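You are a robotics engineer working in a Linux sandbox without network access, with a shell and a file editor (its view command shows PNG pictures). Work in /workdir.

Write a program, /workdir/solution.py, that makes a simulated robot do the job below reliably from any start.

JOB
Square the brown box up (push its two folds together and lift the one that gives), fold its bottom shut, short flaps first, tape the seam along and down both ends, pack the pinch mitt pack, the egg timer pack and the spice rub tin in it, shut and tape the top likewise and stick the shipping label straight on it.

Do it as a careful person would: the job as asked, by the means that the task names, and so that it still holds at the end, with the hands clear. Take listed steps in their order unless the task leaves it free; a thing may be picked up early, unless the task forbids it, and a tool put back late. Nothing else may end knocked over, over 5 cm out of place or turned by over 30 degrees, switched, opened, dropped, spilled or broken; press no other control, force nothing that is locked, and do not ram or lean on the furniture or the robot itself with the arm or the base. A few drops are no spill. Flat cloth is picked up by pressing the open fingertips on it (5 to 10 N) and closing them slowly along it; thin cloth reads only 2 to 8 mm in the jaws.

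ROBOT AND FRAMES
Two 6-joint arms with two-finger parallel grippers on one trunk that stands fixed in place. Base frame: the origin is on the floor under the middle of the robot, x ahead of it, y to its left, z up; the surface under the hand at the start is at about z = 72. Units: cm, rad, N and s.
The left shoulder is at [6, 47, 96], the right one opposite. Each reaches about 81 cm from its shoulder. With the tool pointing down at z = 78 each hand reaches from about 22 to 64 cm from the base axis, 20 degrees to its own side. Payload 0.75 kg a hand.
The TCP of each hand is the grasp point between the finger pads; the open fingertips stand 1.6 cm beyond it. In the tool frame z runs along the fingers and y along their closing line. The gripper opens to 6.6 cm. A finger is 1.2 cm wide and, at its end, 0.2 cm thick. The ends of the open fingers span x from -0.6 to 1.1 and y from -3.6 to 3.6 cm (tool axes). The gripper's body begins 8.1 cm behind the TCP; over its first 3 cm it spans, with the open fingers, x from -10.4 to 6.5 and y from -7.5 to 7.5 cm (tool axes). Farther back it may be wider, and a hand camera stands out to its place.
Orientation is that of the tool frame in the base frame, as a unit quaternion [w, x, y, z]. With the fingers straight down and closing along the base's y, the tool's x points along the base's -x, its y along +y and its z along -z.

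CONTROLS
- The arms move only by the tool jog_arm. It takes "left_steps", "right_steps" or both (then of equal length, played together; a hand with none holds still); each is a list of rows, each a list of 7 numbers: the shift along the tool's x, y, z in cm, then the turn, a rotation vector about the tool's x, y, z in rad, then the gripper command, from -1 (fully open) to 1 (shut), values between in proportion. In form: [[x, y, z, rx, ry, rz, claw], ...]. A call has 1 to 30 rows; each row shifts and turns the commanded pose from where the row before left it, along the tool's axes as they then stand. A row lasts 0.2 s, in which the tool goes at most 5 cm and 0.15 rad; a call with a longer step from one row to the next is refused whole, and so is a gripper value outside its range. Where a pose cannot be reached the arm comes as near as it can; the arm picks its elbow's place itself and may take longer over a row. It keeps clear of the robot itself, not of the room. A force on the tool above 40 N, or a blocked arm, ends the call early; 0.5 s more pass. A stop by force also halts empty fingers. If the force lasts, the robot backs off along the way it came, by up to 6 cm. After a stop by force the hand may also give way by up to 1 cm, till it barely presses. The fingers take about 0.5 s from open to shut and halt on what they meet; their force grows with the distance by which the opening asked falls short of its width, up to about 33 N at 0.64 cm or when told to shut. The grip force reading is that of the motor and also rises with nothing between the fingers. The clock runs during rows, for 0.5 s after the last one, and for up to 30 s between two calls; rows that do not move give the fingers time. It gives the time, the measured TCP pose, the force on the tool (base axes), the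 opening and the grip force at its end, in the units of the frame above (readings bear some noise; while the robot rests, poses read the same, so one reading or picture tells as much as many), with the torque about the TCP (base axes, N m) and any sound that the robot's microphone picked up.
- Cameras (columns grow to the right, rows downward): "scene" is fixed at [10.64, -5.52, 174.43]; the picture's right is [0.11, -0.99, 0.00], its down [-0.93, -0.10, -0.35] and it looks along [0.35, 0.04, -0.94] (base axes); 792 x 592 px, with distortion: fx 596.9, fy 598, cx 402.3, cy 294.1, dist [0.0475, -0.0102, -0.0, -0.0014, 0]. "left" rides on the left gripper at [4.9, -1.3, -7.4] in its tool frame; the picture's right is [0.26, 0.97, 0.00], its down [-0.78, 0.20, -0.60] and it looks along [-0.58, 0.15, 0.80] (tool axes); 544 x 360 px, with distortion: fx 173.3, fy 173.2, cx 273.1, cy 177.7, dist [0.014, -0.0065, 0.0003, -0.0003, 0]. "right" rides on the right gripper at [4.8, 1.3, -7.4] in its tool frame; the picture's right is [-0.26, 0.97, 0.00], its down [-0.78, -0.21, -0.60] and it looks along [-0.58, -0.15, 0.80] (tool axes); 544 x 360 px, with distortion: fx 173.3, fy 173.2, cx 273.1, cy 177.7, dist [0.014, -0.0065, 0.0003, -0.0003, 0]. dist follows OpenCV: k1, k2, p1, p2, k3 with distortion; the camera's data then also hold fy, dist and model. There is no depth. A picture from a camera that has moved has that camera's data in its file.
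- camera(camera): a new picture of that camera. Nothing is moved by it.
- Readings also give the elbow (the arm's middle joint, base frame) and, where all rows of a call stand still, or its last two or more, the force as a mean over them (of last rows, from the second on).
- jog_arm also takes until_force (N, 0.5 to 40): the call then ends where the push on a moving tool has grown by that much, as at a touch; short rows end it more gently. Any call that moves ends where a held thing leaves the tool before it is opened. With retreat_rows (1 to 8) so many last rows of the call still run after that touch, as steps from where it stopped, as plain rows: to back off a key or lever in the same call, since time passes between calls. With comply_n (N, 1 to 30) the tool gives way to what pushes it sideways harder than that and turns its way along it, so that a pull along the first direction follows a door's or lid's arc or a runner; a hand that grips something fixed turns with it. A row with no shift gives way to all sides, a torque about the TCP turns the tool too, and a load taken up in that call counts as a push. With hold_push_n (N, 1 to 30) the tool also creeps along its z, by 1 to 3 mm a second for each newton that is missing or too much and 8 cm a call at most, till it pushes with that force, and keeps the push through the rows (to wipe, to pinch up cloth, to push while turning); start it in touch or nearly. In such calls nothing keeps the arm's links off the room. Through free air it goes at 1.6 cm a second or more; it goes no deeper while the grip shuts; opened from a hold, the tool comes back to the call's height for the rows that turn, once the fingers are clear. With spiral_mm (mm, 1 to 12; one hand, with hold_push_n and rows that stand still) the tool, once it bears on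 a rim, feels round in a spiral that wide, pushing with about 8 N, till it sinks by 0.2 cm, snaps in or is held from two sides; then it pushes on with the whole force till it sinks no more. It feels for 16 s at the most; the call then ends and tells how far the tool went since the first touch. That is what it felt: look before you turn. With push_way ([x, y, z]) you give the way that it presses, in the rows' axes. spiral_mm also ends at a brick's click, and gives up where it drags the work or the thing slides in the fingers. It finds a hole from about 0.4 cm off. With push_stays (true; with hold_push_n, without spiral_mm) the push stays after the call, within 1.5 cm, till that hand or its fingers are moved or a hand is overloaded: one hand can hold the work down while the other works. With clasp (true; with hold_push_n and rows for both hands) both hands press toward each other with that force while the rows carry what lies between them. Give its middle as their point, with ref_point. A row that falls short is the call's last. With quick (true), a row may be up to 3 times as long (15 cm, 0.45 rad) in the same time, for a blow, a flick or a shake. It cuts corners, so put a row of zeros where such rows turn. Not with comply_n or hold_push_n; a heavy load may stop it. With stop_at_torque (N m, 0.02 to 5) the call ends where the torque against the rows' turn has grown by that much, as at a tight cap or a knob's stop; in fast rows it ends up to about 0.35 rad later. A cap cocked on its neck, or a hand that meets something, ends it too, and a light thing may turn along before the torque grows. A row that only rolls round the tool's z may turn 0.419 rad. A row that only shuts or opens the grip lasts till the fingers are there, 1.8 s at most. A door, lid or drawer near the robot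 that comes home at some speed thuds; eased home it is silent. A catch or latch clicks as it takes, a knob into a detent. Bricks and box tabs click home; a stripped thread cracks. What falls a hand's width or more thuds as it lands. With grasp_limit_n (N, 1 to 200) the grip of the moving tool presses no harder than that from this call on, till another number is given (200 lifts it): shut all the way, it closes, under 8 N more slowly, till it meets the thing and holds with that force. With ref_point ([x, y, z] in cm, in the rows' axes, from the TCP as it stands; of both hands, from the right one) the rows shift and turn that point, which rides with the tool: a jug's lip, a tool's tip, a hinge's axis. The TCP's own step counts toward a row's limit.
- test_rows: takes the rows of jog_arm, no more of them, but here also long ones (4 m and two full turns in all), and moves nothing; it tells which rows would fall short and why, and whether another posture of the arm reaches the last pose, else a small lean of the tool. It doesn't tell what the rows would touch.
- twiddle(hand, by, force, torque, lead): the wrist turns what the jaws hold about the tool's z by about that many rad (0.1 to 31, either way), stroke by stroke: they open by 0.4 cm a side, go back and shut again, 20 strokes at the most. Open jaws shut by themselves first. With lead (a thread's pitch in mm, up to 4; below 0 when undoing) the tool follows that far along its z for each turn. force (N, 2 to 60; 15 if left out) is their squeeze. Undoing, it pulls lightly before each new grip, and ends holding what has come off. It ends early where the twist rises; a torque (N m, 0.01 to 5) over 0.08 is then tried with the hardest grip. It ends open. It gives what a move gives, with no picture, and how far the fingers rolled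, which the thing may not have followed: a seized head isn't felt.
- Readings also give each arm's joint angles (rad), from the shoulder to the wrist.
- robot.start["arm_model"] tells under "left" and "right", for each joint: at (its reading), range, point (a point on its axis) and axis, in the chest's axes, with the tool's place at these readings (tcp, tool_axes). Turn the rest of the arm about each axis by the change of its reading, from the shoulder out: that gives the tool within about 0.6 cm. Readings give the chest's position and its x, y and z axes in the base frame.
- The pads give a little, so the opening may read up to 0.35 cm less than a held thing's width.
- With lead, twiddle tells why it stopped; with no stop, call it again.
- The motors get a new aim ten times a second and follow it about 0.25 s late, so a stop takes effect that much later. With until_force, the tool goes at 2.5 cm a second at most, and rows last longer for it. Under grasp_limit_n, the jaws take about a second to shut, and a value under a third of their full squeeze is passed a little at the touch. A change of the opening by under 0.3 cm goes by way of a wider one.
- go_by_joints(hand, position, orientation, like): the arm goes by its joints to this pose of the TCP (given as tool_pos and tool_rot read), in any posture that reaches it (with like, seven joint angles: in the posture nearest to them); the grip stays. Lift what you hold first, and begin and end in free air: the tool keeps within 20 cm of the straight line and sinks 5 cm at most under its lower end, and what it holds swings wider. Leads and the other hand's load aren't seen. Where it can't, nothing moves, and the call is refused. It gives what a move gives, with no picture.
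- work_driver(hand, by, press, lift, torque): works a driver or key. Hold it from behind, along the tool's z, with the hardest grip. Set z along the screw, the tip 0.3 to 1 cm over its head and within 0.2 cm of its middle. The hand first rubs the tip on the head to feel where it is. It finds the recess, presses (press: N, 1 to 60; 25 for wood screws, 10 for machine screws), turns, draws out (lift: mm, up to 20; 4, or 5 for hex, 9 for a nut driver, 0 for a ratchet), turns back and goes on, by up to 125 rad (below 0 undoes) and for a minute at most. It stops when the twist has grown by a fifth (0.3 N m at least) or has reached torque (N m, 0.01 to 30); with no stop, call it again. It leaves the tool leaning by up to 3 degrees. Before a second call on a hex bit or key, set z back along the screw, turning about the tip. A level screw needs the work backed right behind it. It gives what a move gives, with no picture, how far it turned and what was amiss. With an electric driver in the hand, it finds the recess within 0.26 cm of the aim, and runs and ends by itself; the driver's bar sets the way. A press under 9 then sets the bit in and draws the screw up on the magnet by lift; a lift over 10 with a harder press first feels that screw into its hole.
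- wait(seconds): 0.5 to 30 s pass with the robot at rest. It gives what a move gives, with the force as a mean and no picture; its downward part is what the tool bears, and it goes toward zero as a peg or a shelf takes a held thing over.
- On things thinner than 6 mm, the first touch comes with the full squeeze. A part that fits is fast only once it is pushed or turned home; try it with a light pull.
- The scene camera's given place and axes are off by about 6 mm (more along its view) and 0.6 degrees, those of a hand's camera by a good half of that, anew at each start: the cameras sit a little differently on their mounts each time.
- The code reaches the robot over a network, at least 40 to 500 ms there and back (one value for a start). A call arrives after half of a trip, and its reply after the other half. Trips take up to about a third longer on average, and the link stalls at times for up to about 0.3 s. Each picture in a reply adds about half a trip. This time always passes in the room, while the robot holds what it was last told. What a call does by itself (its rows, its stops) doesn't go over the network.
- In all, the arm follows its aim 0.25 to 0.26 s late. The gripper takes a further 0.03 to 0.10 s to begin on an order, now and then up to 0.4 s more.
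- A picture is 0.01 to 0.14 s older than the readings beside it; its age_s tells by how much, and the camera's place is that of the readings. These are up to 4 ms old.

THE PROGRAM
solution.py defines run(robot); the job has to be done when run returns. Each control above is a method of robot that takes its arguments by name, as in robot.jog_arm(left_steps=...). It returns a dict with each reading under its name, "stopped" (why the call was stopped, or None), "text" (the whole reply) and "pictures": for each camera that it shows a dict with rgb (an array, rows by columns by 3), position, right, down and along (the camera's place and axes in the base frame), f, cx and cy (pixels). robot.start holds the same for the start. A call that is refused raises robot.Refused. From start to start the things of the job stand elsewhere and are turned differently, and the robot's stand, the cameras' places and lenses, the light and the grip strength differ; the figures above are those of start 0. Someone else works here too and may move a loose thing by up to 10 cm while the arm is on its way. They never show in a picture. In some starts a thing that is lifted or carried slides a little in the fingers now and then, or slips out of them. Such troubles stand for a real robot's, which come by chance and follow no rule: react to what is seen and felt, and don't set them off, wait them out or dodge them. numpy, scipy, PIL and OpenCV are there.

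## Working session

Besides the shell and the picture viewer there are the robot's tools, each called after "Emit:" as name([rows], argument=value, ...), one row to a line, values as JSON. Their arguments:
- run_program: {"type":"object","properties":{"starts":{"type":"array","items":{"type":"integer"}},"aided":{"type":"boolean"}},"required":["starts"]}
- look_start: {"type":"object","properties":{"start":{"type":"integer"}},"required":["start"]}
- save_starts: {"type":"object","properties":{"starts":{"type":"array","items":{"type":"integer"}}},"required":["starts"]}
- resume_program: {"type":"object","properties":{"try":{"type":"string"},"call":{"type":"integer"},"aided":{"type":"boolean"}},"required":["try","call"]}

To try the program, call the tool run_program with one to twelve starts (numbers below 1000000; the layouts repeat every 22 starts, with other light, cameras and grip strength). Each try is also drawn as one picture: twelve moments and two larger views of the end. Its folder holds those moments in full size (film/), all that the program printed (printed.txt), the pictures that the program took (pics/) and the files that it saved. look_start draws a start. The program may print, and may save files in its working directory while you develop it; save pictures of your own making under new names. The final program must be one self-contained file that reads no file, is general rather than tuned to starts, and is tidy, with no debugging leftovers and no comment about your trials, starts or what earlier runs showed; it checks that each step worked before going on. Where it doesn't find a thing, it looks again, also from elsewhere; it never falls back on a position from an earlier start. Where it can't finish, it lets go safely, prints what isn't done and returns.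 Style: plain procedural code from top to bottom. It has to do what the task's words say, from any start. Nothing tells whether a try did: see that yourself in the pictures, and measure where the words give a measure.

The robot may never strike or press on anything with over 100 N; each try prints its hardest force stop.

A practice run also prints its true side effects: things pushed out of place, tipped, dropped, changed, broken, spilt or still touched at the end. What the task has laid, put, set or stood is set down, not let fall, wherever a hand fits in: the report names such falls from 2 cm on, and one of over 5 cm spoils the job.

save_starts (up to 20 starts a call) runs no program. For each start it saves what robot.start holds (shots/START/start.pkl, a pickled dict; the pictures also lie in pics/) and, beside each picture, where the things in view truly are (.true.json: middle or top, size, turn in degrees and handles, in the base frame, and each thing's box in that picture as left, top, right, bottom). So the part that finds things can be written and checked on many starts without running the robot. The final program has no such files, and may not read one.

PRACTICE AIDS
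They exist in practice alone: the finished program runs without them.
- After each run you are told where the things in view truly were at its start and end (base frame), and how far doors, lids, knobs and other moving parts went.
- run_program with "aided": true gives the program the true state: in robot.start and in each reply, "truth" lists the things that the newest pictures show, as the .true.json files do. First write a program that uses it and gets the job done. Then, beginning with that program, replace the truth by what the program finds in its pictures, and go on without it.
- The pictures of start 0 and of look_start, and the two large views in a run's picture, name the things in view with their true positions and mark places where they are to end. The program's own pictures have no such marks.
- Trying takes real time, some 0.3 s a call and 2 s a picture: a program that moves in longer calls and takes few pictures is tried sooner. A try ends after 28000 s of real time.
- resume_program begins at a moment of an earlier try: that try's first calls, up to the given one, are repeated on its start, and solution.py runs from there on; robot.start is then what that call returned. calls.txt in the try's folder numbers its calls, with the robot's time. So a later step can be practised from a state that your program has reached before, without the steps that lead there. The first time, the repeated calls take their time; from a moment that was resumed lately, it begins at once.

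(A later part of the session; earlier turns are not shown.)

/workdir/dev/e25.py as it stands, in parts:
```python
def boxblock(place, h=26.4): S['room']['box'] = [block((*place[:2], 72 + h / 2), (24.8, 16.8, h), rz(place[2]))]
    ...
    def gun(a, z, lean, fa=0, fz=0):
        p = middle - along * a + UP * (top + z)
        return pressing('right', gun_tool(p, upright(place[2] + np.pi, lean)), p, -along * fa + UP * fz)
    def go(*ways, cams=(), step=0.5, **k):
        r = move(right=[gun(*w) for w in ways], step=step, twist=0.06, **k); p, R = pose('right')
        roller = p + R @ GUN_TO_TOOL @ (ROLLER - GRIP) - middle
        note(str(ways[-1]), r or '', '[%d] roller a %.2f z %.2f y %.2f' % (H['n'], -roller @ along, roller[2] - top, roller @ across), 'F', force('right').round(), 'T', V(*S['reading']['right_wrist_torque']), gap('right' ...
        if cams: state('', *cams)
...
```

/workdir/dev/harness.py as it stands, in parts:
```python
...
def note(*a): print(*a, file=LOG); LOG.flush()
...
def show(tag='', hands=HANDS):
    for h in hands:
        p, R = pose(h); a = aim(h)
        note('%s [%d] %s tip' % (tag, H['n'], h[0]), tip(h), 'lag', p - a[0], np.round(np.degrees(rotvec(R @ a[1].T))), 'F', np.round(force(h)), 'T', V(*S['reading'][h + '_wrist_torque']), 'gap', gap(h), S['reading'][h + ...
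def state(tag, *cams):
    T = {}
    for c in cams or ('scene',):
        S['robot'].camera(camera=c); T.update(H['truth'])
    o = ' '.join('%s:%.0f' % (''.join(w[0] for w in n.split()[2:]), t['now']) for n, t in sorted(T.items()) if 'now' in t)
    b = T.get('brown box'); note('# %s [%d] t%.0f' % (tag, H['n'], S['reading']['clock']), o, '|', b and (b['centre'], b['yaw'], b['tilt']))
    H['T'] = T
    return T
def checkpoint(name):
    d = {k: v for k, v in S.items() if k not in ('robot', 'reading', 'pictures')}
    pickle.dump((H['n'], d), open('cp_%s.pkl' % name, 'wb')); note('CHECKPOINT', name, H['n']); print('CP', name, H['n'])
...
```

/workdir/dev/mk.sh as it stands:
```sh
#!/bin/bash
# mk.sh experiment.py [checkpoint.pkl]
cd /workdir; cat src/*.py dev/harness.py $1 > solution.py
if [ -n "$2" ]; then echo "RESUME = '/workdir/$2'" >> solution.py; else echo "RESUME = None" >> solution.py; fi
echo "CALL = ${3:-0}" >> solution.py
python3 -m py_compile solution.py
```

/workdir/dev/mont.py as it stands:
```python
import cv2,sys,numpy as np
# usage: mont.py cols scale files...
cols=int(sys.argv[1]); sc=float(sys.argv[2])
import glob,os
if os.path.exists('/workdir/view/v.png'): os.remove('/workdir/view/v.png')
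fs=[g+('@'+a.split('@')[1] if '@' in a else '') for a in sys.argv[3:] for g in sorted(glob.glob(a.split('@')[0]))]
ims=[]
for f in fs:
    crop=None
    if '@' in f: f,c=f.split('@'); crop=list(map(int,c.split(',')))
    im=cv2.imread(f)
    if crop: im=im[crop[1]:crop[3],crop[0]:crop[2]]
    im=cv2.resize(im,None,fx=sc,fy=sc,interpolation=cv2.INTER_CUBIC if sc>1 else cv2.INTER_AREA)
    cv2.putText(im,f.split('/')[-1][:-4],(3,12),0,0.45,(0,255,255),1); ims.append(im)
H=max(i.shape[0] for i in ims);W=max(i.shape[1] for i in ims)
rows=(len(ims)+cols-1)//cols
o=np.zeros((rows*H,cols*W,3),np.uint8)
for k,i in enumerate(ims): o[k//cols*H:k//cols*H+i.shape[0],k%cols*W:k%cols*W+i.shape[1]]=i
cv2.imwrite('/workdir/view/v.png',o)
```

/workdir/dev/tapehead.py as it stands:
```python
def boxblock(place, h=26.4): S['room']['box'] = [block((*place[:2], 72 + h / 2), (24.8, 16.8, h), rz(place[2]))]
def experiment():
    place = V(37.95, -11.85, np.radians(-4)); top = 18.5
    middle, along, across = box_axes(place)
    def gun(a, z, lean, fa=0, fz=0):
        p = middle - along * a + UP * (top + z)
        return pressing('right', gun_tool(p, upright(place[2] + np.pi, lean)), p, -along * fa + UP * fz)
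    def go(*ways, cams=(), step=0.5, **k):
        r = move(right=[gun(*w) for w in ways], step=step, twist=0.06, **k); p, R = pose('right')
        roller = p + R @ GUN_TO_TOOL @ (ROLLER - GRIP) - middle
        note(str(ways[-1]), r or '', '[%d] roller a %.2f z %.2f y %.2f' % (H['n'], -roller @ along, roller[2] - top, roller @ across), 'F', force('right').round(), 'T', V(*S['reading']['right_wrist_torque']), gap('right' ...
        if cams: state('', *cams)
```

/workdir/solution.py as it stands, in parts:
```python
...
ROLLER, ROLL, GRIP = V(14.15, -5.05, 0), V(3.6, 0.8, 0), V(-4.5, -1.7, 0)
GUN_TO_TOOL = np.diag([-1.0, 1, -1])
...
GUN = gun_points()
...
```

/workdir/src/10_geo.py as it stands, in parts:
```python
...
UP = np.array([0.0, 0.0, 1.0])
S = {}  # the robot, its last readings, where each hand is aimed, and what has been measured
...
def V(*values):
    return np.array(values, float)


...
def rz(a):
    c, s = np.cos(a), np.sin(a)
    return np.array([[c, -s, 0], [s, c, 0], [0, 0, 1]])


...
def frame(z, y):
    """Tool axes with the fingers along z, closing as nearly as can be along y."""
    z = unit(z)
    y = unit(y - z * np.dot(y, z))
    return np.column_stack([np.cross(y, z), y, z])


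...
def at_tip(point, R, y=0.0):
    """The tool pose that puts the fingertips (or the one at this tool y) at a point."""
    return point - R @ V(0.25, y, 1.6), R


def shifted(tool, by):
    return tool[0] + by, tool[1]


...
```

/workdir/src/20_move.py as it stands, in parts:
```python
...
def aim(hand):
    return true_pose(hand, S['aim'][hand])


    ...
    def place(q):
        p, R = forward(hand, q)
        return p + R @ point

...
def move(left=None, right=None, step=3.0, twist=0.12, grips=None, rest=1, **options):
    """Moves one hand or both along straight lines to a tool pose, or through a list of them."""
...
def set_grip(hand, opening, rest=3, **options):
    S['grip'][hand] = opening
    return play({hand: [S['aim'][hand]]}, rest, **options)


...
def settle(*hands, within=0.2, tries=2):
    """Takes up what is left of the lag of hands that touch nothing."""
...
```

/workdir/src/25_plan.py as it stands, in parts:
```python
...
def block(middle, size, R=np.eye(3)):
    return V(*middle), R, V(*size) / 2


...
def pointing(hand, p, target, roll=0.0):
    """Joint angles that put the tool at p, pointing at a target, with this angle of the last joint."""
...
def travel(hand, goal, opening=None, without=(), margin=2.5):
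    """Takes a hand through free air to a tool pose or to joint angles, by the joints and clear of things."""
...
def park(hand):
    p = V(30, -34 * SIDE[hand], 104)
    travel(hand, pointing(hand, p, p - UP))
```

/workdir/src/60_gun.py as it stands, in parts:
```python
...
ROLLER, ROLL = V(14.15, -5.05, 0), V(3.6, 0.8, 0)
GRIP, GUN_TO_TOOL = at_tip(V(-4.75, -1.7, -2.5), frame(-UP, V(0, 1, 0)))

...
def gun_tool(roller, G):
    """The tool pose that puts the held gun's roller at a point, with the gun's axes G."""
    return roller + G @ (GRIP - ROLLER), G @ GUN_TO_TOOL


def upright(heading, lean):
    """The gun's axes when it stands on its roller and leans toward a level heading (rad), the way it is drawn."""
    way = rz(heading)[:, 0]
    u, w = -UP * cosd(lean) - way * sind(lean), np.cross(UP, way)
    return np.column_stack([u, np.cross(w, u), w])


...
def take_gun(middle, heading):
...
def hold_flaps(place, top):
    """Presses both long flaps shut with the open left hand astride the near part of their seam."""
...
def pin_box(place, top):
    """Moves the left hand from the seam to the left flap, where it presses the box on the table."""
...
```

View /workdir/view/v.png

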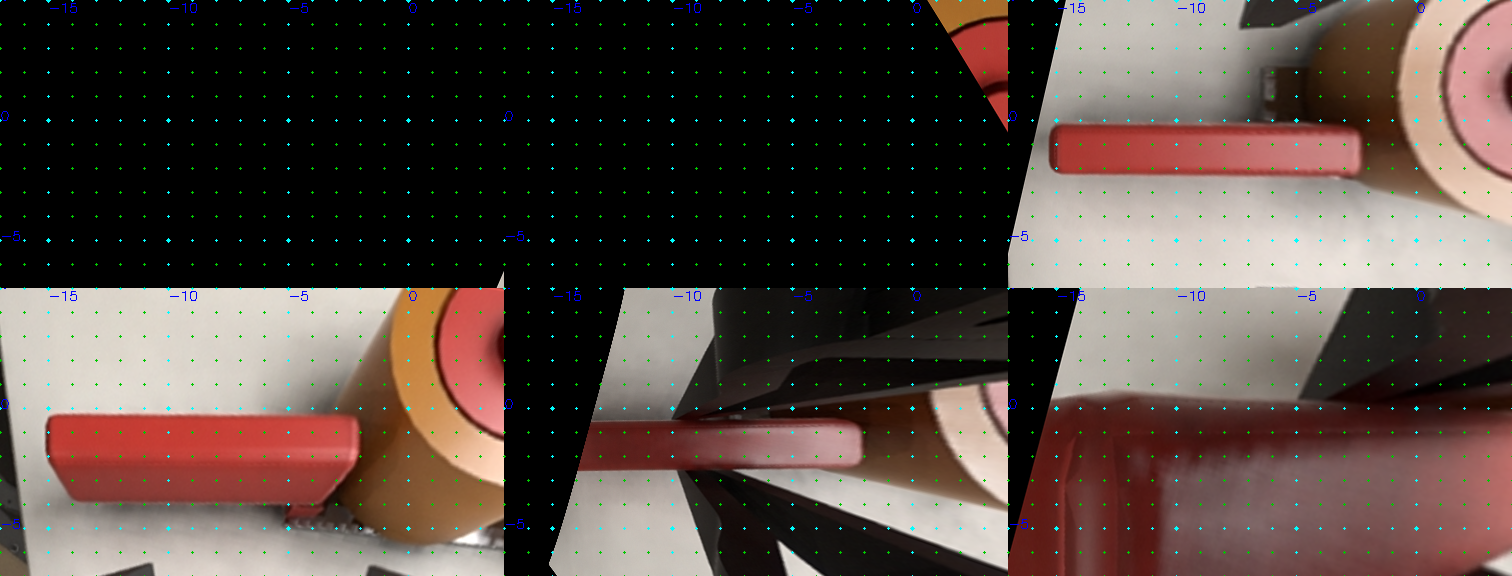

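```bash
cd /workdir; python3 - <<'E'
s=open('src/60_gun.py').read()
s=s.replace("at_tip(V(-4.75, -1.7, -2.5),","at_tip(V(-4.5, -1.7, -2.45),")
open('src/60_gun.py','w').write(s)
h=open('dev/tapehead.py').read()
open('dev/e25.py','w').write(h+'''    S['weight'] = {}; boxblock(place, 24)
    hold_flaps(place, top); boxblock(place, 19)
    take_gun(V(42.2, -50.3, 74.9), np.radians(-7)); show('gun', ['right'])
    move(right=[shifted(aim('right'), UP * 8), gun(-17, 6, 10)], step=2); move(right=gun(-16, -5, 5), step=1); state('ready', 'right'); checkpoint('ready')
    go((-13.6, -5, 5))
    for f in (5, 5.5, 6, 6.5, 7, 8, 9):
        go((-13.6, -5, 5, f), rest=2)
        if 'heard: rip' in S['reading']['text']: break
    state('', 'right'); checkpoint('tack')
    go((-13.6, -5, 5, 3), (-13.6, -2.5, 5, 3)); go((-13.6, -2.5, 5, 4.5), (-13.6, -0.5, 5, 4.5)); state('', 'right')
    go((-13.6, -0.5, 5, 2), (-13.6, 1.4, 10, 1), (-11, 1.4, 15, 0)); go((-11, 1.2, 15, 0, -8), (-9, 1.2, 15, 0, -8), cams=['scene', 'right'])
''')
E
dev/mk.sh dev/e25.py runs/043_start3/cp_long.pkl 150
```

```text
(no output)
```

Emit:
resume_program(try="043_start3", call=150)

```text
start 3: the program ran to its end; ended at 400 s after 24 calls; force stops 0; side effects: parcel back bottom is still touched; parcel front bottom is still touched; parcel gun is still touched; picture: runs/048_start3/film.png
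truly, at the start (base frame, cm): brown box middle [39.9, -10.8, 72.2], turned -73.0 degrees; pinch mitt pack middle [47.4, 15.0, 74.4], turned 37.0 degrees; brown box inside top [35.6, -12.2, 80.3], turned -73.0 degrees; egg timer pack middle [41.5, 21.8, 74.2], turned 41.0 degrees; spice rub tin middle [35.5, 28.8, 74.4], turned 41.0 degrees; shipping label middle [66.6, 18.4, 79.5], turned -83.0 degrees; brown box left bottom flap middle [30.3, -9.6, 72.8], turned to 0.0 degrees (shut 90.0, open 0.0); prize tray middle [41.5, 21.8, 72.4], turned 41.0 degrees; brown box left wall middle [38.7, -7.0, 72.8], turned to 2.0 degrees (shut 90.0, open 0.0); brown box front bottom flap middle [31.2, -13.6, 72.2], turned to 0.0 degrees (shut 90.0, open 0.0); brown box left top flap middle [47.0, -4.4, 72.8], turned to 0.0 degrees (shut 90.0, open 0.0); brown box front top flap middle [48.6, -8.1, 72.2], turned to 0.0 degrees (shut 90.0, open 0.0); brown box back bottom flap middle [35.9, -28.8, 73.1], turned to 0.0 degrees (shut 90.0, open 0.0); brown box back wall middle [44.7, -26.1, 73.1], turned to 178.0 degrees (shut 90.0, open 0.0); brown box back top flap middle [53.4, -23.4, 73.1], turned to 0.0 degrees (shut 90.0, open 0.0); brown box right bottom flap middle [37.5, -32.5, 72.5], turned to -0.0 degrees (shut 90.0, open 0.0)
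truly, at the end (base frame, cm): brown box middle [37.0, -19.9, 85.1], turned -4.0 degrees; pinch mitt pack middle [47.5, 17.2, 74.4], turned 39.0 degrees; brown box inside top [37.6, -11.8, 89.6], turned -4.0 degrees; spice rub tin middle [35.2, 30.6, 74.4], turned 42.0 degrees; shipping label middle [66.6, 18.4, 79.5], turned -83.0 degrees; brown box left bottom flap middle [29.8, -11.4, 89.7], turned to 91.8 degrees (shut 90.0, open 0.0); red tape gun middle [48.3, -13.5, 106.5], turned -4.0 degrees; brown box front bottom flap middle [37.3, -15.9, 90.2], turned to 90.3 degrees (shut 90.0, open 0.0); brown box left wall middle [25.7, -10.9, 85.1], turned to 87.6 degrees (shut 90.0, open 0.0); brown box back bottom flap middle [38.5, -7.7, 90.2], turned to 90.3 degrees (shut 90.0, open 0.0); brown box back wall middle [38.8, -3.6, 85.1], turned to 92.4 degrees (shut 90.0, open 0.0); brown box right bottom flap middle [46.0, -12.2, 89.7], turned to 91.9 degrees (shut 90.0, open 0.0); brown box left top flap middle [25.8, -10.9, 76.4], turned to 1.1 degrees (shut 90.0, open 0.0); brown box front top flap middle [37.0, -19.9, 76.0], turned to 0.7 degrees (shut 90.0, open 0.0); brown box right wall middle [50.1, -12.6, 85.1], turned to 87.6 degrees (shut 90.0, open 0.0); brown box right top flap middle [50.1, -12.7, 76.4], turned to -0.0 degrees (shut 90.0, open 0.0)
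truly, parts that move: brown box left bottom flap turns from 90 (shut) to 0 (open) degrees: 0 at the start, 0 to 91.9 on the way, 91.8 at the end; brown box left wall turns from 90 (shut) to 0 (open) degrees: 2 at the start, 2 to 87.6 on the way, 87.6 at the end; brown box front bottom flap turns from 90 (shut) to 0 (open) degrees: 0 at the start, 0 to 90.3 on the way, 90.3 at the end; brown box left top flap turns from 90 (shut) to 0 (open) degrees: 0 at the start, 0 to 1.1 on the way, 1.1 at the end; brown box front top flap turns from 90 (shut) to 0 (open) degrees: 0 at the start, 0 to 0.8 on the way, 0.7 at the end; brown box back bottom flap turns from 90 (shut) to 0 (open) degrees: 0 at the start, 0 to 90.3 on the way, 90.3 at the end; brown box back wall turns from 90 (shut) to 0 (open) degrees: 178 at the start, 92.4 to 178 on the way, 92.4 at the end; brown box back top flap turns from 90 (shut) to 0 (open) degrees: 0 at the start, 0 to 0 on the way, 0 at the end
CP ready 164
CP tack 167
```

```bash
cd /workdir; dev/L 150; R=$(ls -d runs/* | tail -1); python3 dev/mont.py 5 1.5 $(ls $R/*_right.png | sed 's/$/@220,160,400,360/') $(ls $R/*_scene.png | sed 's/$/@280,150,460,350/')
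```

```text
runs/048_start3
   choose left (np.float64(0.9839736115867833), (25, -1))
gun [161] r tip [ 43.48 -53.42  99.48] lag [-0.02 -0.04 -0.4 ] [-0.  0.  0.] F [  1.   0. -13.] T [-0.29  0.25 -0.13] gap 2.02 24.6
# ready [164] t382  | None
CHECKPOINT ready 164
(-13.6, -5, 5)  [165] roller a -13.64 z -5.17 y -0.15 F [ 20.   5. -10.] T [-0.01  0.09  0.32] 2.02
   call 166 ['heard: rip']
(-13.6, -5, 5, 5)  [166] roller a -13.20 z -5.18 y 0.09 F [ 9. -0. -6.] T [-0.05 -0.87  0.24] 2.06
#  [167] t386  | None
CHECKPOINT tack 167
(-13.6, -2.5, 5, 3)  [168] roller a -13.25 z -2.89 y 0.22 F [  5.   0. -13.] T [ 0.3  -0.34  0.25] 2.06
   call 169 ['heard: rip']
(-13.6, -0.5, 5, 4.5)  [169] roller a -13.18 z -0.74 y 0.24 F [ 12.   2. -11.] T [ 0.28 -0.61  0.24] 2.06
#  [170] t392  | None
(-11, 1.4, 15, 0)  [171] roller a -10.93 z 1.27 y -0.01 F [18.  6. -7.] T [0.   0.13 0.31] 1.99
   call 172 ['heard: rip, rip']
(-9, 1.2, 15, 0, -8)  [172] roller a -9.09 z 1.09 y -0.28 F [14.  5. -0.] T [ 0.04 -0.09  0.36] 1.99
#  [174] t399  | None
```

View /workdir/view/v.png

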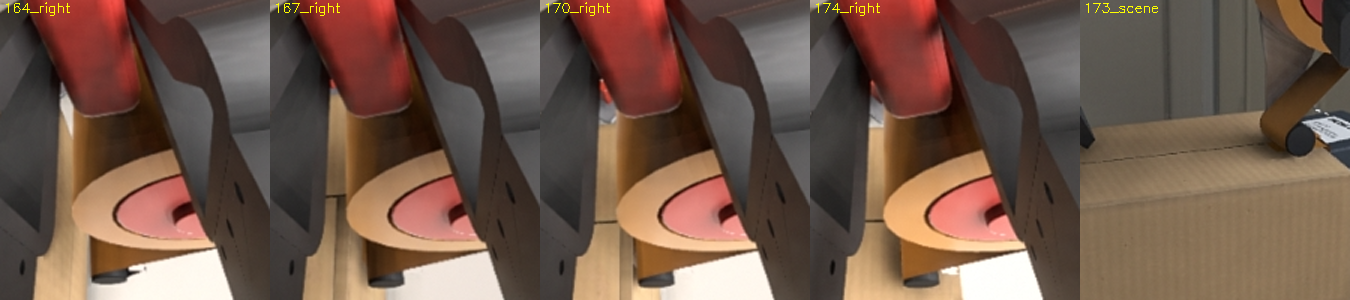

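```bash
cd /workdir; python3 - <<'E'
h=open('dev/tapehead.py').read()
open('dev/e26.py','w').write(h+'''    go((-13.6, -4.5, 5)); go((-13.6, -4.5, 5, 6), rest=2); go((-13.6, -0.4, 5, 6, 1))
    go((-13.6, -0.1, 5, 3.5, 1), (-13.4, 0.8, 8, 2.5, 0), (-12.6, 1.2, 12, 1.5, -1), (-12, 1.2, 15, 1, -8)); go((-2, 1.2, 15, 0.7, -9), cams=['scene'])
    pin_box(place, top)
    go((4, 1.2, 22, 0.7, -9), (11.8, 1.2, 35, 0.7, -9)); go((12.6, 1.2, 37, 0.5, -6)); go((13.4, 0.9, 40, 0, -2), (14.2, 0, 45)); checkpoint('edge')
    go((13.6, -0.3, 45, -6.5, 0), rest=2); go((13.6, -3, 45, -6.5, -1)); go((13.6, -5.8, 45, -6.5, -1), cams=['scene', 'right']); checkpoint('down')
    go((13.6, -5.8, 35, -3, 0)); go((13.9, -5.8, 27, -3, 0)); go((14.1, -5.6, 20, -3, 0), cams=['scene']); go((14.3, -5.2, 12, -3, 0), cams=['scene']); go((17, -5, 15), cams=['scene']);  go((18, 4, 15), cams=['scene'], step=1)
    move(left=shifted(aim('left'), V(0, 8, 10)), step=2)
    move(right=shifted(aim('right'), V(14, -22, 3)), step=2); checkpoint('away')
    S['room']['box'] = [block((*place[:2], 81.2), (24.8, 16.8, 18.5), rz(place[2]))]
    for p, t in ((V(17, 3, 98), middle - along * 12.4 + UP * 5),):
        for roll in (0, 0.5, -0.5):
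            q = pointing('left', p, t, roll)
            if q is not None: travel('left', q); state('look', 'left'); break
        else: note('no posture', p)
''')
E
dev/mk.sh dev/e26.py runs/048_start3/cp_ready.pkl 164
```

```text
(no output)
```

Emit:
resume_program(try="048_start3", call=164)

```text
start 3: the program ran to its end; ended at 454 s after 31 calls; force stops 0; side effects: parcel gun is still touched; picture: runs/049_start3/film.png
truly, at the start (base frame, cm): brown box middle [39.9, -10.8, 72.2], turned -73.0 degrees; pinch mitt pack middle [47.4, 15.0, 74.4], turned 37.0 degrees; brown box inside top [35.6, -12.2, 80.3], turned -73.0 degrees; egg timer pack middle [41.5, 21.8, 74.2], turned 41.0 degrees; spice rub tin middle [35.5, 28.8, 74.4], turned 41.0 degrees; shipping label middle [66.6, 18.4, 79.5], turned -83.0 degrees; brown box left bottom flap middle [30.3, -9.6, 72.8], turned to 0.0 degrees (shut 90.0, open 0.0); prize tray middle [41.5, 21.8, 72.4], turned 41.0 degrees; brown box left wall middle [38.7, -7.0, 72.8], turned to 2.0 degrees (shut 90.0, open 0.0); brown box front bottom flap middle [31.2, -13.6, 72.2], turned to 0.0 degrees (shut 90.0, open 0.0); brown box left top flap middle [47.0, -4.4, 72.8], turned to 0.0 degrees (shut 90.0, open 0.0); brown box front top flap middle [48.6, -8.1, 72.2], turned to 0.0 degrees (shut 90.0, open 0.0); brown box back bottom flap middle [35.9, -28.8, 73.1], turned to 0.0 degrees (shut 90.0, open 0.0); brown box back wall middle [44.7, -26.1, 73.1], turned to 178.0 degrees (shut 90.0, open 0.0); brown box back top flap middle [53.4, -23.4, 73.1], turned to 0.0 degrees (shut 90.0, open 0.0); brown box right bottom flap middle [37.5, -32.5, 72.5], turned to -0.0 degrees (shut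 90.0, open 0.0)
truly, at the end (base frame, cm): brown box middle [37.1, -20.0, 85.1], turned -4.0 degrees; brown box inside top [37.6, -11.8, 89.6], turned -4.0 degrees; spice rub tin middle [35.2, 30.6, 74.4], turned 42.0 degrees; shipping label middle [66.6, 18.4, 79.5], turned -83.0 degrees; red tape gun middle [35.1, -33.1, 111.7], turned 15.0 degrees; brown box left wall middle [25.8, -11.0, 85.1], turned to 87.7 degrees (shut 90.0, open 0.0); brown box left bottom flap middle [29.8, -11.4, 89.7], turned to 91.8 degrees (shut 90.0, open 0.0); brown box back bottom flap middle [38.5, -7.8, 90.2], turned to 90.3 degrees (shut 90.0, open 0.0); brown box back wall middle [38.8, -3.7, 85.1], turned to 92.3 degrees (shut 90.0, open 0.0); brown box left top flap middle [25.9, -11.0, 76.4], turned to 1.0 degrees (shut 90.0, open 0.0); brown box front bottom flap middle [37.3, -15.9, 90.2], turned to 90.3 degrees (shut 90.0, open 0.0); brown box back top flap middle [38.8, -3.9, 76.0], turned to 2.0 degrees (shut 90.0, open 0.0); brown box right bottom flap middle [46.1, -12.3, 89.7], turned to 91.9 degrees (shut 90.0, open 0.0); brown box front top flap middle [37.1, -20.0, 76.0], turned to -0.6 degrees (shut 90.0, open 0.0); brown box right wall middle [50.1, -12.7, 85.1], turned to 87.7 degrees (shut 90.0, open 0.0); prize tray middle [41.4, 23.9, 72.4], turned 43.0 degrees
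truly, parts that move: brown box left bottom flap turns from 90 (shut) to 0 (open) degrees: 0 at the start, 0 to 91.9 on the way, 91.8 at the end; brown box left wall turns from 90 (shut) to 0 (open) degrees: 2 at the start, 2 to 87.7 on the way, 87.7 at the end; brown box front bottom flap turns from 90 (shut) to 0 (open) degrees: 0 at the start, 0 to 90.3 on the way, 90.3 at the end; brown box left top flap turns from 90 (shut) to 0 (open) degrees: 0 at the start, 0 to 1.1 on the way, 1 at the end; brown box front top flap turns from 90 (shut) to 0 (open) degrees: 0 at the start, -1.2 to 0.8 on the way, -0.6 at the end; brown box back bottom flap turns from 90 (shut) to 0 (open) degrees: 0 at the start, 0 to 90.3 on the way, 90.3 at the end; brown box back wall turns from 90 (shut) to 0 (open) degrees: 178 at the start, 92.3 to 178 on the way, 92.3 at the end; brown box back top flap turns from 90 (shut) to 0 (open) degrees: 0 at the start, 0 to 2 on the way, 2 at the end
CP edge 176
CP down 181
CP away 193
```

```bash
cd /workdir; dev/L 150 | grep -v '^#'; R=$(ls -d runs/* | tail -1); python3 dev/mont.py 4 1.0 $(ls $R/*_scene.png | tail -6 | sed 's/$/@60,100,420,460/') $(ls $R/*_left.png | sed 's/$/@90,0,450,360/')
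```

```text
runs/049_start3
(-13.6, -4.5, 5)  [165] roller a -13.71 z -4.68 y -0.13 F [ 20.   5. -10.] T [0.02 0.11 0.36] 2.17
(-13.6, -4.5, 5, 6)  [166] roller a -12.35 z -4.57 y 0.47 F [ 9.  0. -5.] T [-0.28 -0.73 -0.05] 2.22
   call 167 ['heard: rip']
(-13.6, -0.4, 5, 6, 1)  [167] roller a -12.01 z -0.55 y 0.72 F [  4.   0. -12.] T [ 0.07 -0.59 -0.17] 2.13
   call 168 ['heard: rip']
(-12, 1.2, 15, 1, -8)  [168] roller a -12.52 z 0.34 y -0.68 F [21.  6. -4.] T [ 0.06 -0.51  0.4 ] 2.0
   call 169 ['heard: rip, rip']
(-2, 1.2, 15, 0.7, -9)  [169] roller a -1.65 z 1.06 y -0.09 F [12.  5.  0.] T [ 0.08 -0.17  0.38] 2.15
   call 173 ['heard: rip, rip, rip']
   call 174 ['heard: rip, rip, rip']
(11.8, 1.2, 35, 0.7, -9)  [174] roller a 12.65 z 0.63 y -0.23 F [8. 8. 1.] T [ 0.29 -0.45  0.32] 2.14
(12.6, 1.2, 37, 0.5, -6)  [175] roller a 13.37 z 0.60 y -0.34 F [ 7.  7. -1.] T [-0.07 -0.16  0.11] 2.13
(14.2, 0, 45)  [176] roller a 14.15 z -0.03 y -0.18 F [2. 0. 3.] T [-0.25  0.26 -0.04] 2.02
CHECKPOINT edge 176
   call 177 ['heard: rip']
(13.6, -0.3, 45, -6.5, 0)  [177] roller a 12.02 z 0.22 y -0.50 F [-6. -6.  1.] T [-0.27  0.85 -0.12] 2.17
   call 178 ['heard: snap']
(13.6, -3, 45, -6.5, -1)  [178] roller a 11.97 z -1.35 y 0.27 F [-5.  1. 12.] T [-0.63  0.53 -0.18] 2.15
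(13.6, -5.8, 45, -6.5, -1)  [179] roller a 12.03 z -4.90 y -0.03 F [-5.  3.  6.] T [-0.22  0.79 -0.19] 2.15
CHECKPOINT down 181
(13.6, -5.8, 35, -3, 0)  [182] roller a 12.91 z -5.16 y 0.12 F [ -5.   0. -13.] T [ 0.41  0.43 -0.06] 2.15
(13.9, -5.8, 27, -3, 0)  [183] roller a 13.66 z -5.12 y 0.43 F [-8. -0. -9.] T [ 0.43  0.57 -0.02] 2.15
(14.1, -5.6, 20, -3, 0)  [184] roller a 14.23 z -4.84 y 0.63 F [-14.  -6.   4.] T [-0.3   0.65 -0.35] 2.15
(14.3, -5.2, 12, -3, 0)  [186] roller a 14.53 z -4.26 y 0.71 F [-13.  -4.   3.] T [ 0.13  0.7  -0.11] 2.15
(17, -5, 15)  [188] roller a 16.88 z -5.16 y -0.10 F [  8.   9. -10.] T [0.27 0.12 0.25] 2.02
(18, 4, 15)  [190] roller a 17.81 z 3.73 y -0.31 F [  3.   2. -13.] T [0.28 0.25 0.17] 2.02
CHECKPOINT away 193
```

View /workdir/view/v.png

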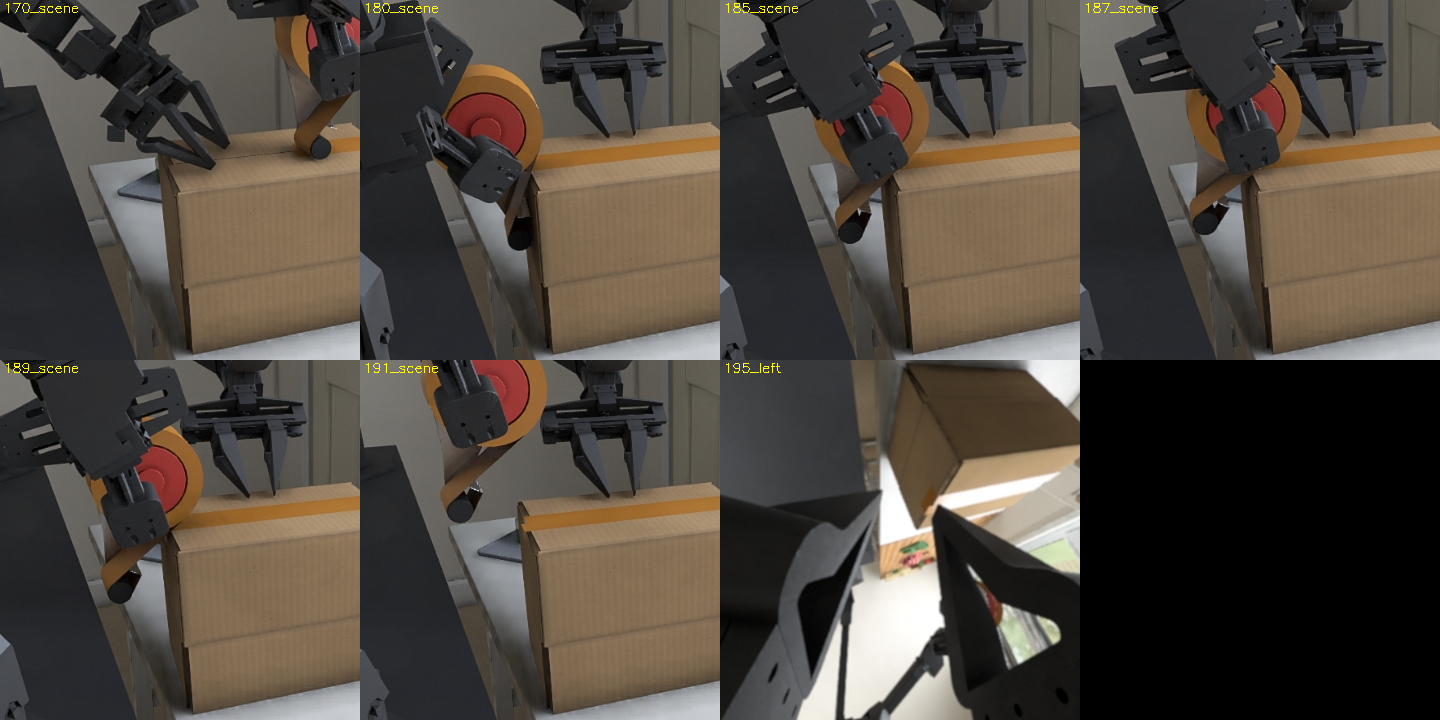

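```bash
cd /workdir
python3 - <<'E'
h=open('dev/tapehead.py').read()
open('dev/e27.py','w').write(h+'''    global GRIP
    S['weight'] = {}; boxblock(place, 24); park('left')
    take_gun(V(42.2, -50.3, 74.9), np.radians(-7)); show('gun', ['right'])
    G = upright(np.pi, 10); roller = V(36, -10, 99)
    move(right=[shifted(aim('right'), UP * 18), gun_tool(roller, G)], step=2); settle('right')
    grasp = (roller + G @ (V(-11.8, -1.7, 0) - ROLLER), frame(G[:, 2], G[:, 1]))
    if grasp[1][2, 0] > 0: grasp = (grasp[0], frame(G[:, 2], -G[:, 1]))
    travel('left', shifted(grasp, -G[:, 2] * 8), 5.0); move(left=grasp, step=1.5); settle('left'); set_grip('left', 0); show('both'); state('', 'scene')
    old = GRIP; GRIP = V(-5.2, -1.7, -3.9)
    w = S['weight'].pop('right'); set_grip('right', 3.6); show('open')
    move(right=gun_tool(roller, G), step=1); settle('right'); set_grip('right', 0); show('deep'); state('', 'scene', 'right')
    S['weight']['right'] = (V(3, -0.5, 0) - GRIP) @ GUN_TO_TOOL, UP * 4.0; S['held']['right'] = (GUN - GRIP) @ GUN_TO_TOOL
    set_grip('left', 5); move(left=shifted(grasp, -G[:, 2] * 12), step=2)
    move(right=gun(-18, 9, 5), step=2)
    hold_flaps(place, top); boxblock(place, 19)
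    move(right=gun(-16, -5, 5), step=1); state('ready', 'right', 'scene'); checkpoint('ready')
    go((-13.6, -5, 5))
    for f in (4, 5, 6, 7, 8, 9, 10):
        go((-13.6, -5, 5, f), rest=2)
    state('', 'right'); go((-14.6, -5, 5)); state('', 'right')
''')
E
dev/mk.sh dev/e27.py runs/043_start3/cp_long.pkl 150
```

```text
(no output)
```

Emit:
resume_program(try="043_start3", call=150)

```text
start 3: the program ran to its end; ended at 364 s after 7 calls; force stops 0; side effects: parcel gun is still touched; picture: runs/050_start3/film.png
truly, at the start (base frame, cm): brown box middle [39.9, -10.8, 72.2], turned -73.0 degrees; pinch mitt pack middle [47.4, 15.0, 74.4], turned 37.0 degrees; brown box inside top [35.6, -12.2, 80.3], turned -73.0 degrees; egg timer pack middle [41.5, 21.8, 74.2], turned 41.0 degrees; spice rub tin middle [35.5, 28.8, 74.4], turned 41.0 degrees; shipping label middle [66.6, 18.4, 79.5], turned -83.0 degrees; brown box left bottom flap middle [30.3, -9.6, 72.8], turned to 0.0 degrees (shut 90.0, open 0.0); prize tray middle [41.5, 21.8, 72.4], turned 41.0 degrees; brown box left wall middle [38.7, -7.0, 72.8], turned to 2.0 degrees (shut 90.0, open 0.0); brown box front bottom flap middle [31.2, -13.6, 72.2], turned to 0.0 degrees (shut 90.0, open 0.0); brown box left top flap middle [47.0, -4.4, 72.8], turned to 0.0 degrees (shut 90.0, open 0.0); brown box front top flap middle [48.6, -8.1, 72.2], turned to 0.0 degrees (shut 90.0, open 0.0); brown box back bottom flap middle [35.9, -28.8, 73.1], turned to 0.0 degrees (shut 90.0, open 0.0); brown box back wall middle [44.7, -26.1, 73.1], turned to 178.0 degrees (shut 90.0, open 0.0); brown box back top flap middle [53.4, -23.4, 73.1], turned to 0.0 degrees (shut 90.0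, open 0.0); brown box right bottom flap middle [37.5, -32.5, 72.5], turned to -0.0 degrees (shut 90.0, open 0.0)
truly, at the end (base frame, cm): brown box middle [37.0, -20.2, 85.1], turned -4.0 degrees; spice rub tin middle [35.2, 30.6, 74.4], turned 42.0 degrees; shipping label middle [66.6, 18.4, 79.5], turned -83.0 degrees; red tape gun middle [46.1, -56.8, 95.7], turned -7.0 degrees; prize tray middle [41.4, 23.9, 72.4], turned 43.0 degrees; brown box front bottom flap middle [37.2, -17.0, 92.7], turned to 52.2 degrees (shut 90.0, open 0.0); brown box front top flap middle [37.0, -20.2, 76.0], turned to 0.8 degrees (shut 90.0, open 0.0); brown box back wall middle [38.8, -4.0, 85.1], turned to 92.4 degrees (shut 90.0, open 0.0); brown box back bottom flap middle [38.6, -7.0, 92.9], turned to 48.8 degrees (shut 90.0, open 0.0)
truly, parts that move: brown box left bottom flap turns from 90 (shut) to 0 (open) degrees: 0 at the start, 0 to 91.9 on the way, 91.9 at the end; brown box left wall turns from 90 (shut) to 0 (open) degrees: 2 at the start, 2 to 87.6 on the way, 87.6 at the end; brown box front bottom flap turns from 90 (shut) to 0 (open) degrees: 0 at the start, 0 to 52.2 on the way, 52.2 at the end; brown box left top flap turns from 90 (shut) to 0 (open) degrees: 0 at the start, 0 to 1.1 on the way, 1.1 at the end; brown box front top flap turns from 90 (shut) to 0 (open) degrees: 0 at the start, 0 to 0.8 on the way, 0.8 at the end; brown box back bottom flap turns from 90 (shut) to 0 (open) degrees: 0 at the start, 0 to 48.8 on the way, 48.8 at the end; brown box back wall turns from 90 (shut) to 0 (open) degrees: 178 at the start, 92.4 to 178 on the way, 92.4 at the end; brown box back top flap turns from 90 (shut) to 0 (open) degrees: 0 at the start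, 0 to 0 on the way, 0 at the end
Traceback (most recent call last):
  File "solution.py", line 1049, in run
    experiment()
    ~~~~~~~~~~^^
  File "solution.py", line 1088, in experiment
    move(right=[shifted(aim('right'), UP * 18), gun_tool(roller, G)], step=2); settle('right')
    ~~~~^^^^^^^^^^^^^^^^^^^^^^^^^^^^^^^^^^^^^^^^^^^^^^^^^^^^^^^^^^^^^^^^^^^^^
  File "solution.py", line 320, in move
    raise Trouble('the %s hand cannot follow its way' % hand)
<run_path>.Trouble: the right hand cannot follow its way
```

```bash
cd /workdir; dev/L 150 | grep -v '^#'; R=$(ls -d runs/* | tail -1); python3 dev/mont.py 4 1.0 $(ls $R/*_scene.png | sed 's/$/@160,0,520,360/') $(ls $R/*_right.png | sed 's/$/@90,0,450,360/')
```

```text
runs/050_start3
gun [157] r tip [ 43.39 -53.31  99.52] lag [-0.1   0.07 -0.35] [-0.  0.  0.] F [  0.  -0. -13.] T [-0.31  0.21 -0.13] gap 2.16 24.3
Traceback (most recent call last):
  File "solution.py", line 1049, in run
    experiment()
    ~~~~~~~~~~^^
  File "solution.py", line 1088, in experiment
    move(right=[shifted(aim('right'), UP * 18), gun_tool(roller, G)], step=2); settle('right')
    ~~~~^^^^^^^^^^^^^^^^^^^^^^^^^^^^^^^^^^^^^^^^^^^^^^^^^^^^^^^^^^^^^^^^^^^^^
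  File "solution.py", line 320, in move
    raise Trouble('the %s hand cannot follow its way' % hand)
<run_path>.Trouble: the right hand cannot follow its way
ls: cannot access 'runs/050_start3/*_scene.png': No such file or directory
ls: cannot access 'runs/050_start3/*_right.png': No such file or directory
Traceback (most recent call last):
  File "/workdir/dev/mont.py", line 15, in <module>
    H=max(i.shape[0] for i in ims);W=max(i.shape[1] for i in ims)
ValueError: max() iterable argument is empty
```

View /workdir/view/v.png

```text
The path /workdir/view/v.png does not exist. Please provide a valid path.
```

```bash
cd /workdir; sed -i "s/    move(right=\[shifted(aim('right'), UP \* 18), gun_tool(roller, G)\], step=2); settle('right')/    move(right=shifted(aim('right'), V(-2, 8, 8)), step=2); note(S['aim']['right'], joints_for('right', gun_tool(roller, G))); travel('right', gun_tool(roller, G)); settle('right')/" dev/e27.py
dev/mk.sh dev/e27.py runs/043_start3/cp_long.pkl 150
```

```text
(no output)
```

Emit:
resume_program(try="043_start3", call=150)

```text
start 3: the program ran to its end; ended at 432 s after 43 calls; force stops 0; side effects: parcel back bottom is still touched; parcel front bottom is still touched; parcel gun is still touched; picture: runs/051_start3/film.png
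truly, at the start (base frame, cm): brown box middle [39.9, -10.8, 72.2], turned -73.0 degrees; pinch mitt pack middle [47.4, 15.0, 74.4], turned 37.0 degrees; brown box inside top [35.6, -12.2, 80.3], turned -73.0 degrees; egg timer pack middle [41.5, 21.8, 74.2], turned 41.0 degrees; spice rub tin middle [35.5, 28.8, 74.4], turned 41.0 degrees; shipping label middle [66.6, 18.4, 79.5], turned -83.0 degrees; brown box left bottom flap middle [30.3, -9.6, 72.8], turned to 0.0 degrees (shut 90.0, open 0.0); prize tray middle [41.5, 21.8, 72.4], turned 41.0 degrees; brown box left wall middle [38.7, -7.0, 72.8], turned to 2.0 degrees (shut 90.0, open 0.0); brown box front bottom flap middle [31.2, -13.6, 72.2], turned to 0.0 degrees (shut 90.0, open 0.0); brown box left top flap middle [47.0, -4.4, 72.8], turned to 0.0 degrees (shut 90.0, open 0.0); brown box front top flap middle [48.6, -8.1, 72.2], turned to 0.0 degrees (shut 90.0, open 0.0); brown box back bottom flap middle [35.9, -28.8, 73.1], turned to 0.0 degrees (shut 90.0, open 0.0); brown box back wall middle [44.7, -26.1, 73.1], turned to 178.0 degrees (shut 90.0, open 0.0); brown box back top flap middle [53.4, -23.4, 73.1], turned to 0.0 degrees (shut 90.0, open 0.0); brown box right bottom flap middle [37.5, -32.5, 72.5], turned to -0.0 degrees (shut 90.0, open 0.0)
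truly, at the end (base frame, cm): brown box middle [37.0, -19.8, 85.1], turned -4.0 degrees; brown box inside top [37.6, -11.7, 89.6], turned -4.0 degrees; spice rub tin middle [35.2, 30.6, 74.4], turned 42.0 degrees; shipping label middle [66.6, 18.4, 79.5], turned -83.0 degrees; brown box left bottom flap middle [29.8, -11.3, 89.7], turned to 91.8 degrees (shut 90.0, open 0.0); brown box front bottom flap middle [37.3, -15.8, 90.2], turned to 90.3 degrees (shut 90.0, open 0.0); brown box left wall middle [25.7, -10.8, 85.1], turned to 87.6 degrees (shut 90.0, open 0.0); brown box back bottom flap middle [38.5, -7.6, 90.2], turned to 90.3 degrees (shut 90.0, open 0.0); red tape gun middle [56.4, -13.7, 99.6], turned -7.0 degrees; brown box back wall middle [38.8, -3.5, 85.1], turned to 92.4 degrees (shut 90.0, open 0.0); brown box right bottom flap middle [46.0, -12.1, 89.7], turned to 92.0 degrees (shut 90.0, open 0.0); brown box left top flap middle [25.8, -10.8, 76.4], turned to 1.1 degrees (shut 90.0, open 0.0); brown box front top flap middle [37.0, -19.8, 76.0], turned to 0.9 degrees (shut 90.0, open 0.0); brown box right wall middle [50.0, -12.5, 85.1], turned to 87.6 degrees (shut 90.0, open 0.0); brown box right top flap middle [50.0, -12.5, 76.4], turned to -0.0 degrees (shut 90.0, open 0.0); box leaflet middle [81.6, -13.6, 85.3], turned -82.0 degrees
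truly, parts that move: brown box left bottom flap turns from 90 (shut) to 0 (open) degrees: 0 at the start, 0 to 91.9 on the way, 91.8 at the end; brown box left wall turns from 90 (shut) to 0 (open) degrees: 2 at the start, 2 to 87.6 on the way, 87.6 at the end; brown box front bottom flap turns from 90 (shut) to 0 (open) degrees: 0 at the start, 0 to 90.3 on the way, 90.3 at the end; brown box left top flap turns from 90 (shut) to 0 (open) degrees: 0 at the start, 0 to 1.1 on the way, 1.1 at the end; brown box front top flap turns from 90 (shut) to 0 (open) degrees: 0 at the start, 0 to 0.9 on the way, 0.9 at the end; brown box back bottom flap turns from 90 (shut) to 0 (open) degrees: 0 at the start, 0 to 90.3 on the way, 90.3 at the end; brown box back wall turns from 90 (shut) to 0 (open) degrees: 178 at the start, 92.4 to 178 on the way, 92.4 at the end; brown box back top flap turns from 90 (shut) to 0 (open) degrees: 0 at the start, 0 to 0 on the way, 0 at the end
CP ready 182
```

```bash
cd /workdir; dev/L 150 | grep -v '^#'; R=$(ls -d runs/* | tail -1); python3 dev/mont.py 4 1.0 $(ls $R/*_scene.png | sed 's/$/@160,0,520,360/') $(ls $R/*_right.png | sed 's/$/@90,0,450,360/')
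```

```text
runs/051_start3
gun [157] r tip [ 43.4  -53.42  99.54] lag [-0.1  -0.04 -0.34] [ 0.  0. -0.] F [ -1.   0. -12.] T [-0.21  0.21 -0.16] gap 2.18 23.6
[-0.53  0.25  1.87  1.29  1.95  0.55] [array([0.54, 0.01, 1.83, 1.68, 1.09, 1.02]), array([ 0.54,  0.01,  1.83, -1.46, -1.05, -2.13])]
both [165] l tip [ 35.13 -11.34 125.05] lag [0.28 0.26 0.16] [-0.  0.  1.] F [  9. -11.   2.] T [-0.14  0.09  0.45] gap 2.19 24.1
both [165] r tip [ 35.94  -7.37 117.84] lag [-0.11  0.18 -0.1 ] [-0. -1.  0.] F [-2. -1. -4.] T [-0.18 -0.08 -0.04] gap 2.18 23.9
open [167] l tip [ 34.67 -11.55 124.95] lag [-0.16  0.05  0.06] [ 0.  1. -0.] F [ 7. -9. -0.] T [-0.1   0.24  0.2 ] gap 2.19 24.1
open [167] r tip [ 36.04  -7.41 117.98] lag [-0.02  0.15  0.03] [0. 0. 0.] F [-5. -2. -2.] T [ 0.02  0.02 -0.38] gap 3.58 0.0
deep [169] l tip [ 35.19 -11.27 124.88] lag [0.35 0.33 0.  ] [0. 0. 0.] F [ 7. -7.  0.] T [-0.05  0.15 -0.13] gap 2.19 23.9
deep [169] r tip [ 35.66  -4.34 118.91] lag [-0.22  0.16  0.03] [-0.  0.  1.] F [-9. -7. -1.] T [0.23 0.11 0.14] gap 1.45 24.1
   choose left (np.float64(0.9839736115867833), (25, -1))
CHECKPOINT ready 182
(-13.6, -5, 5)  [183] roller a -13.60 z -5.06 y -0.20 F [22.  8. -9.] T [0.15 0.09 0.38] 1.45
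(-13.6, -5, 5, 4)  [184] roller a -13.48 z -5.06 y -0.11 F [16.  3. -6.] T [ 0.04 -0.74  0.37] 1.45
(-13.6, -5, 5, 5)  [185] roller a -13.38 z -5.05 y -0.12 F [10.  1. -6.] T [-0.09 -0.95  0.01] 1.45
(-13.6, -5, 5, 6)  [186] roller a -13.08 z -5.03 y 0.09 F [17.  2. -5.] T [ 0.   -1.04  0.51] 1.5
(-13.6, -5, 5, 7)  [187] roller a -12.75 z -5.04 y 0.19 F [ 8. -0. -4.] T [-0.14 -1.22  0.11] 1.51
(-13.6, -5, 5, 8)  [188] roller a -12.02 z -4.96 y 0.49 F [ 6. -1. -3.] T [-0.05 -1.24  0.01] 1.64
(-13.6, -5, 5, 9)  [189] roller a -11.58 z -4.92 y 0.67 F [ 6. -1. -2.] T [-0.19 -1.33  0.26] 1.72
(-13.6, -5, 5, 10)  [190] roller a -11.19 z -4.87 y 0.70 F [ 0. -4. -1.] T [-0.08 -1.31 -0.02] 1.79
(-14.6, -5, 5)  [192] roller a -14.54 z -4.84 y -0.05 F [-17.  -5.  -2.] T [ 0.17  0.16 -0.19] 1.45
```

View /workdir/view/v.png

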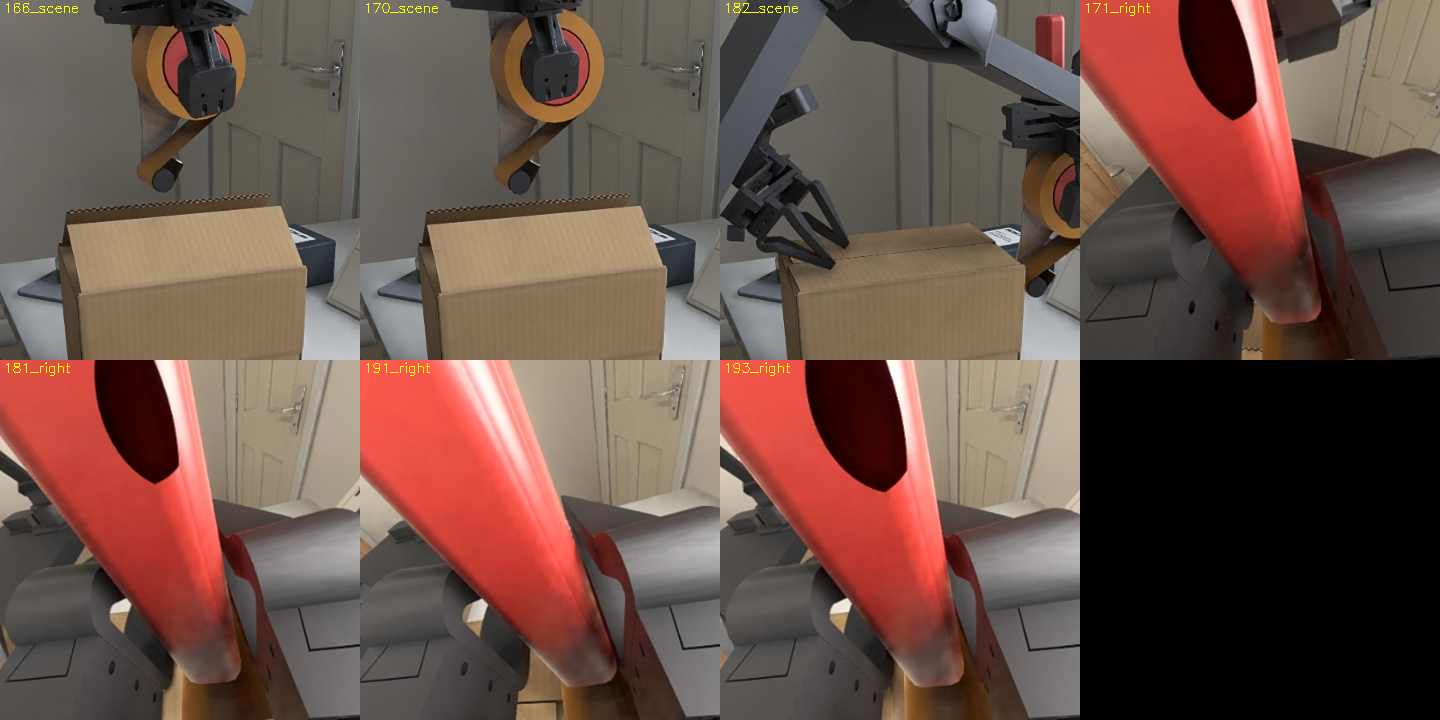

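```bash
cd /workdir; python3 - <<'E'
h=open('dev/tapehead.py').read()
open('dev/e28.py','w').write(h+'''    global GRIP
    GRIP = V(-5.2, -1.7, -3.9)
    for f in (1.5, 3, 4.5, 6):
        go((-13.6, -4, 5), (-13.6, -4, 5, f), rest=3); go((-13.6, -4, 5), (-18, -3, 5), cams=['scene'])
    go((-13.6, -4, 5), (-13.6, -4, 5, 6), (-13.6, -2, 5, 6), rest=3); go((-13.6, -2, 5), (-18, -1, 5), cams=['scene'])
''')
E
dev/mk.sh dev/e28.py runs/051_start3/cp_ready.pkl 182
```

```text
(no output)
```

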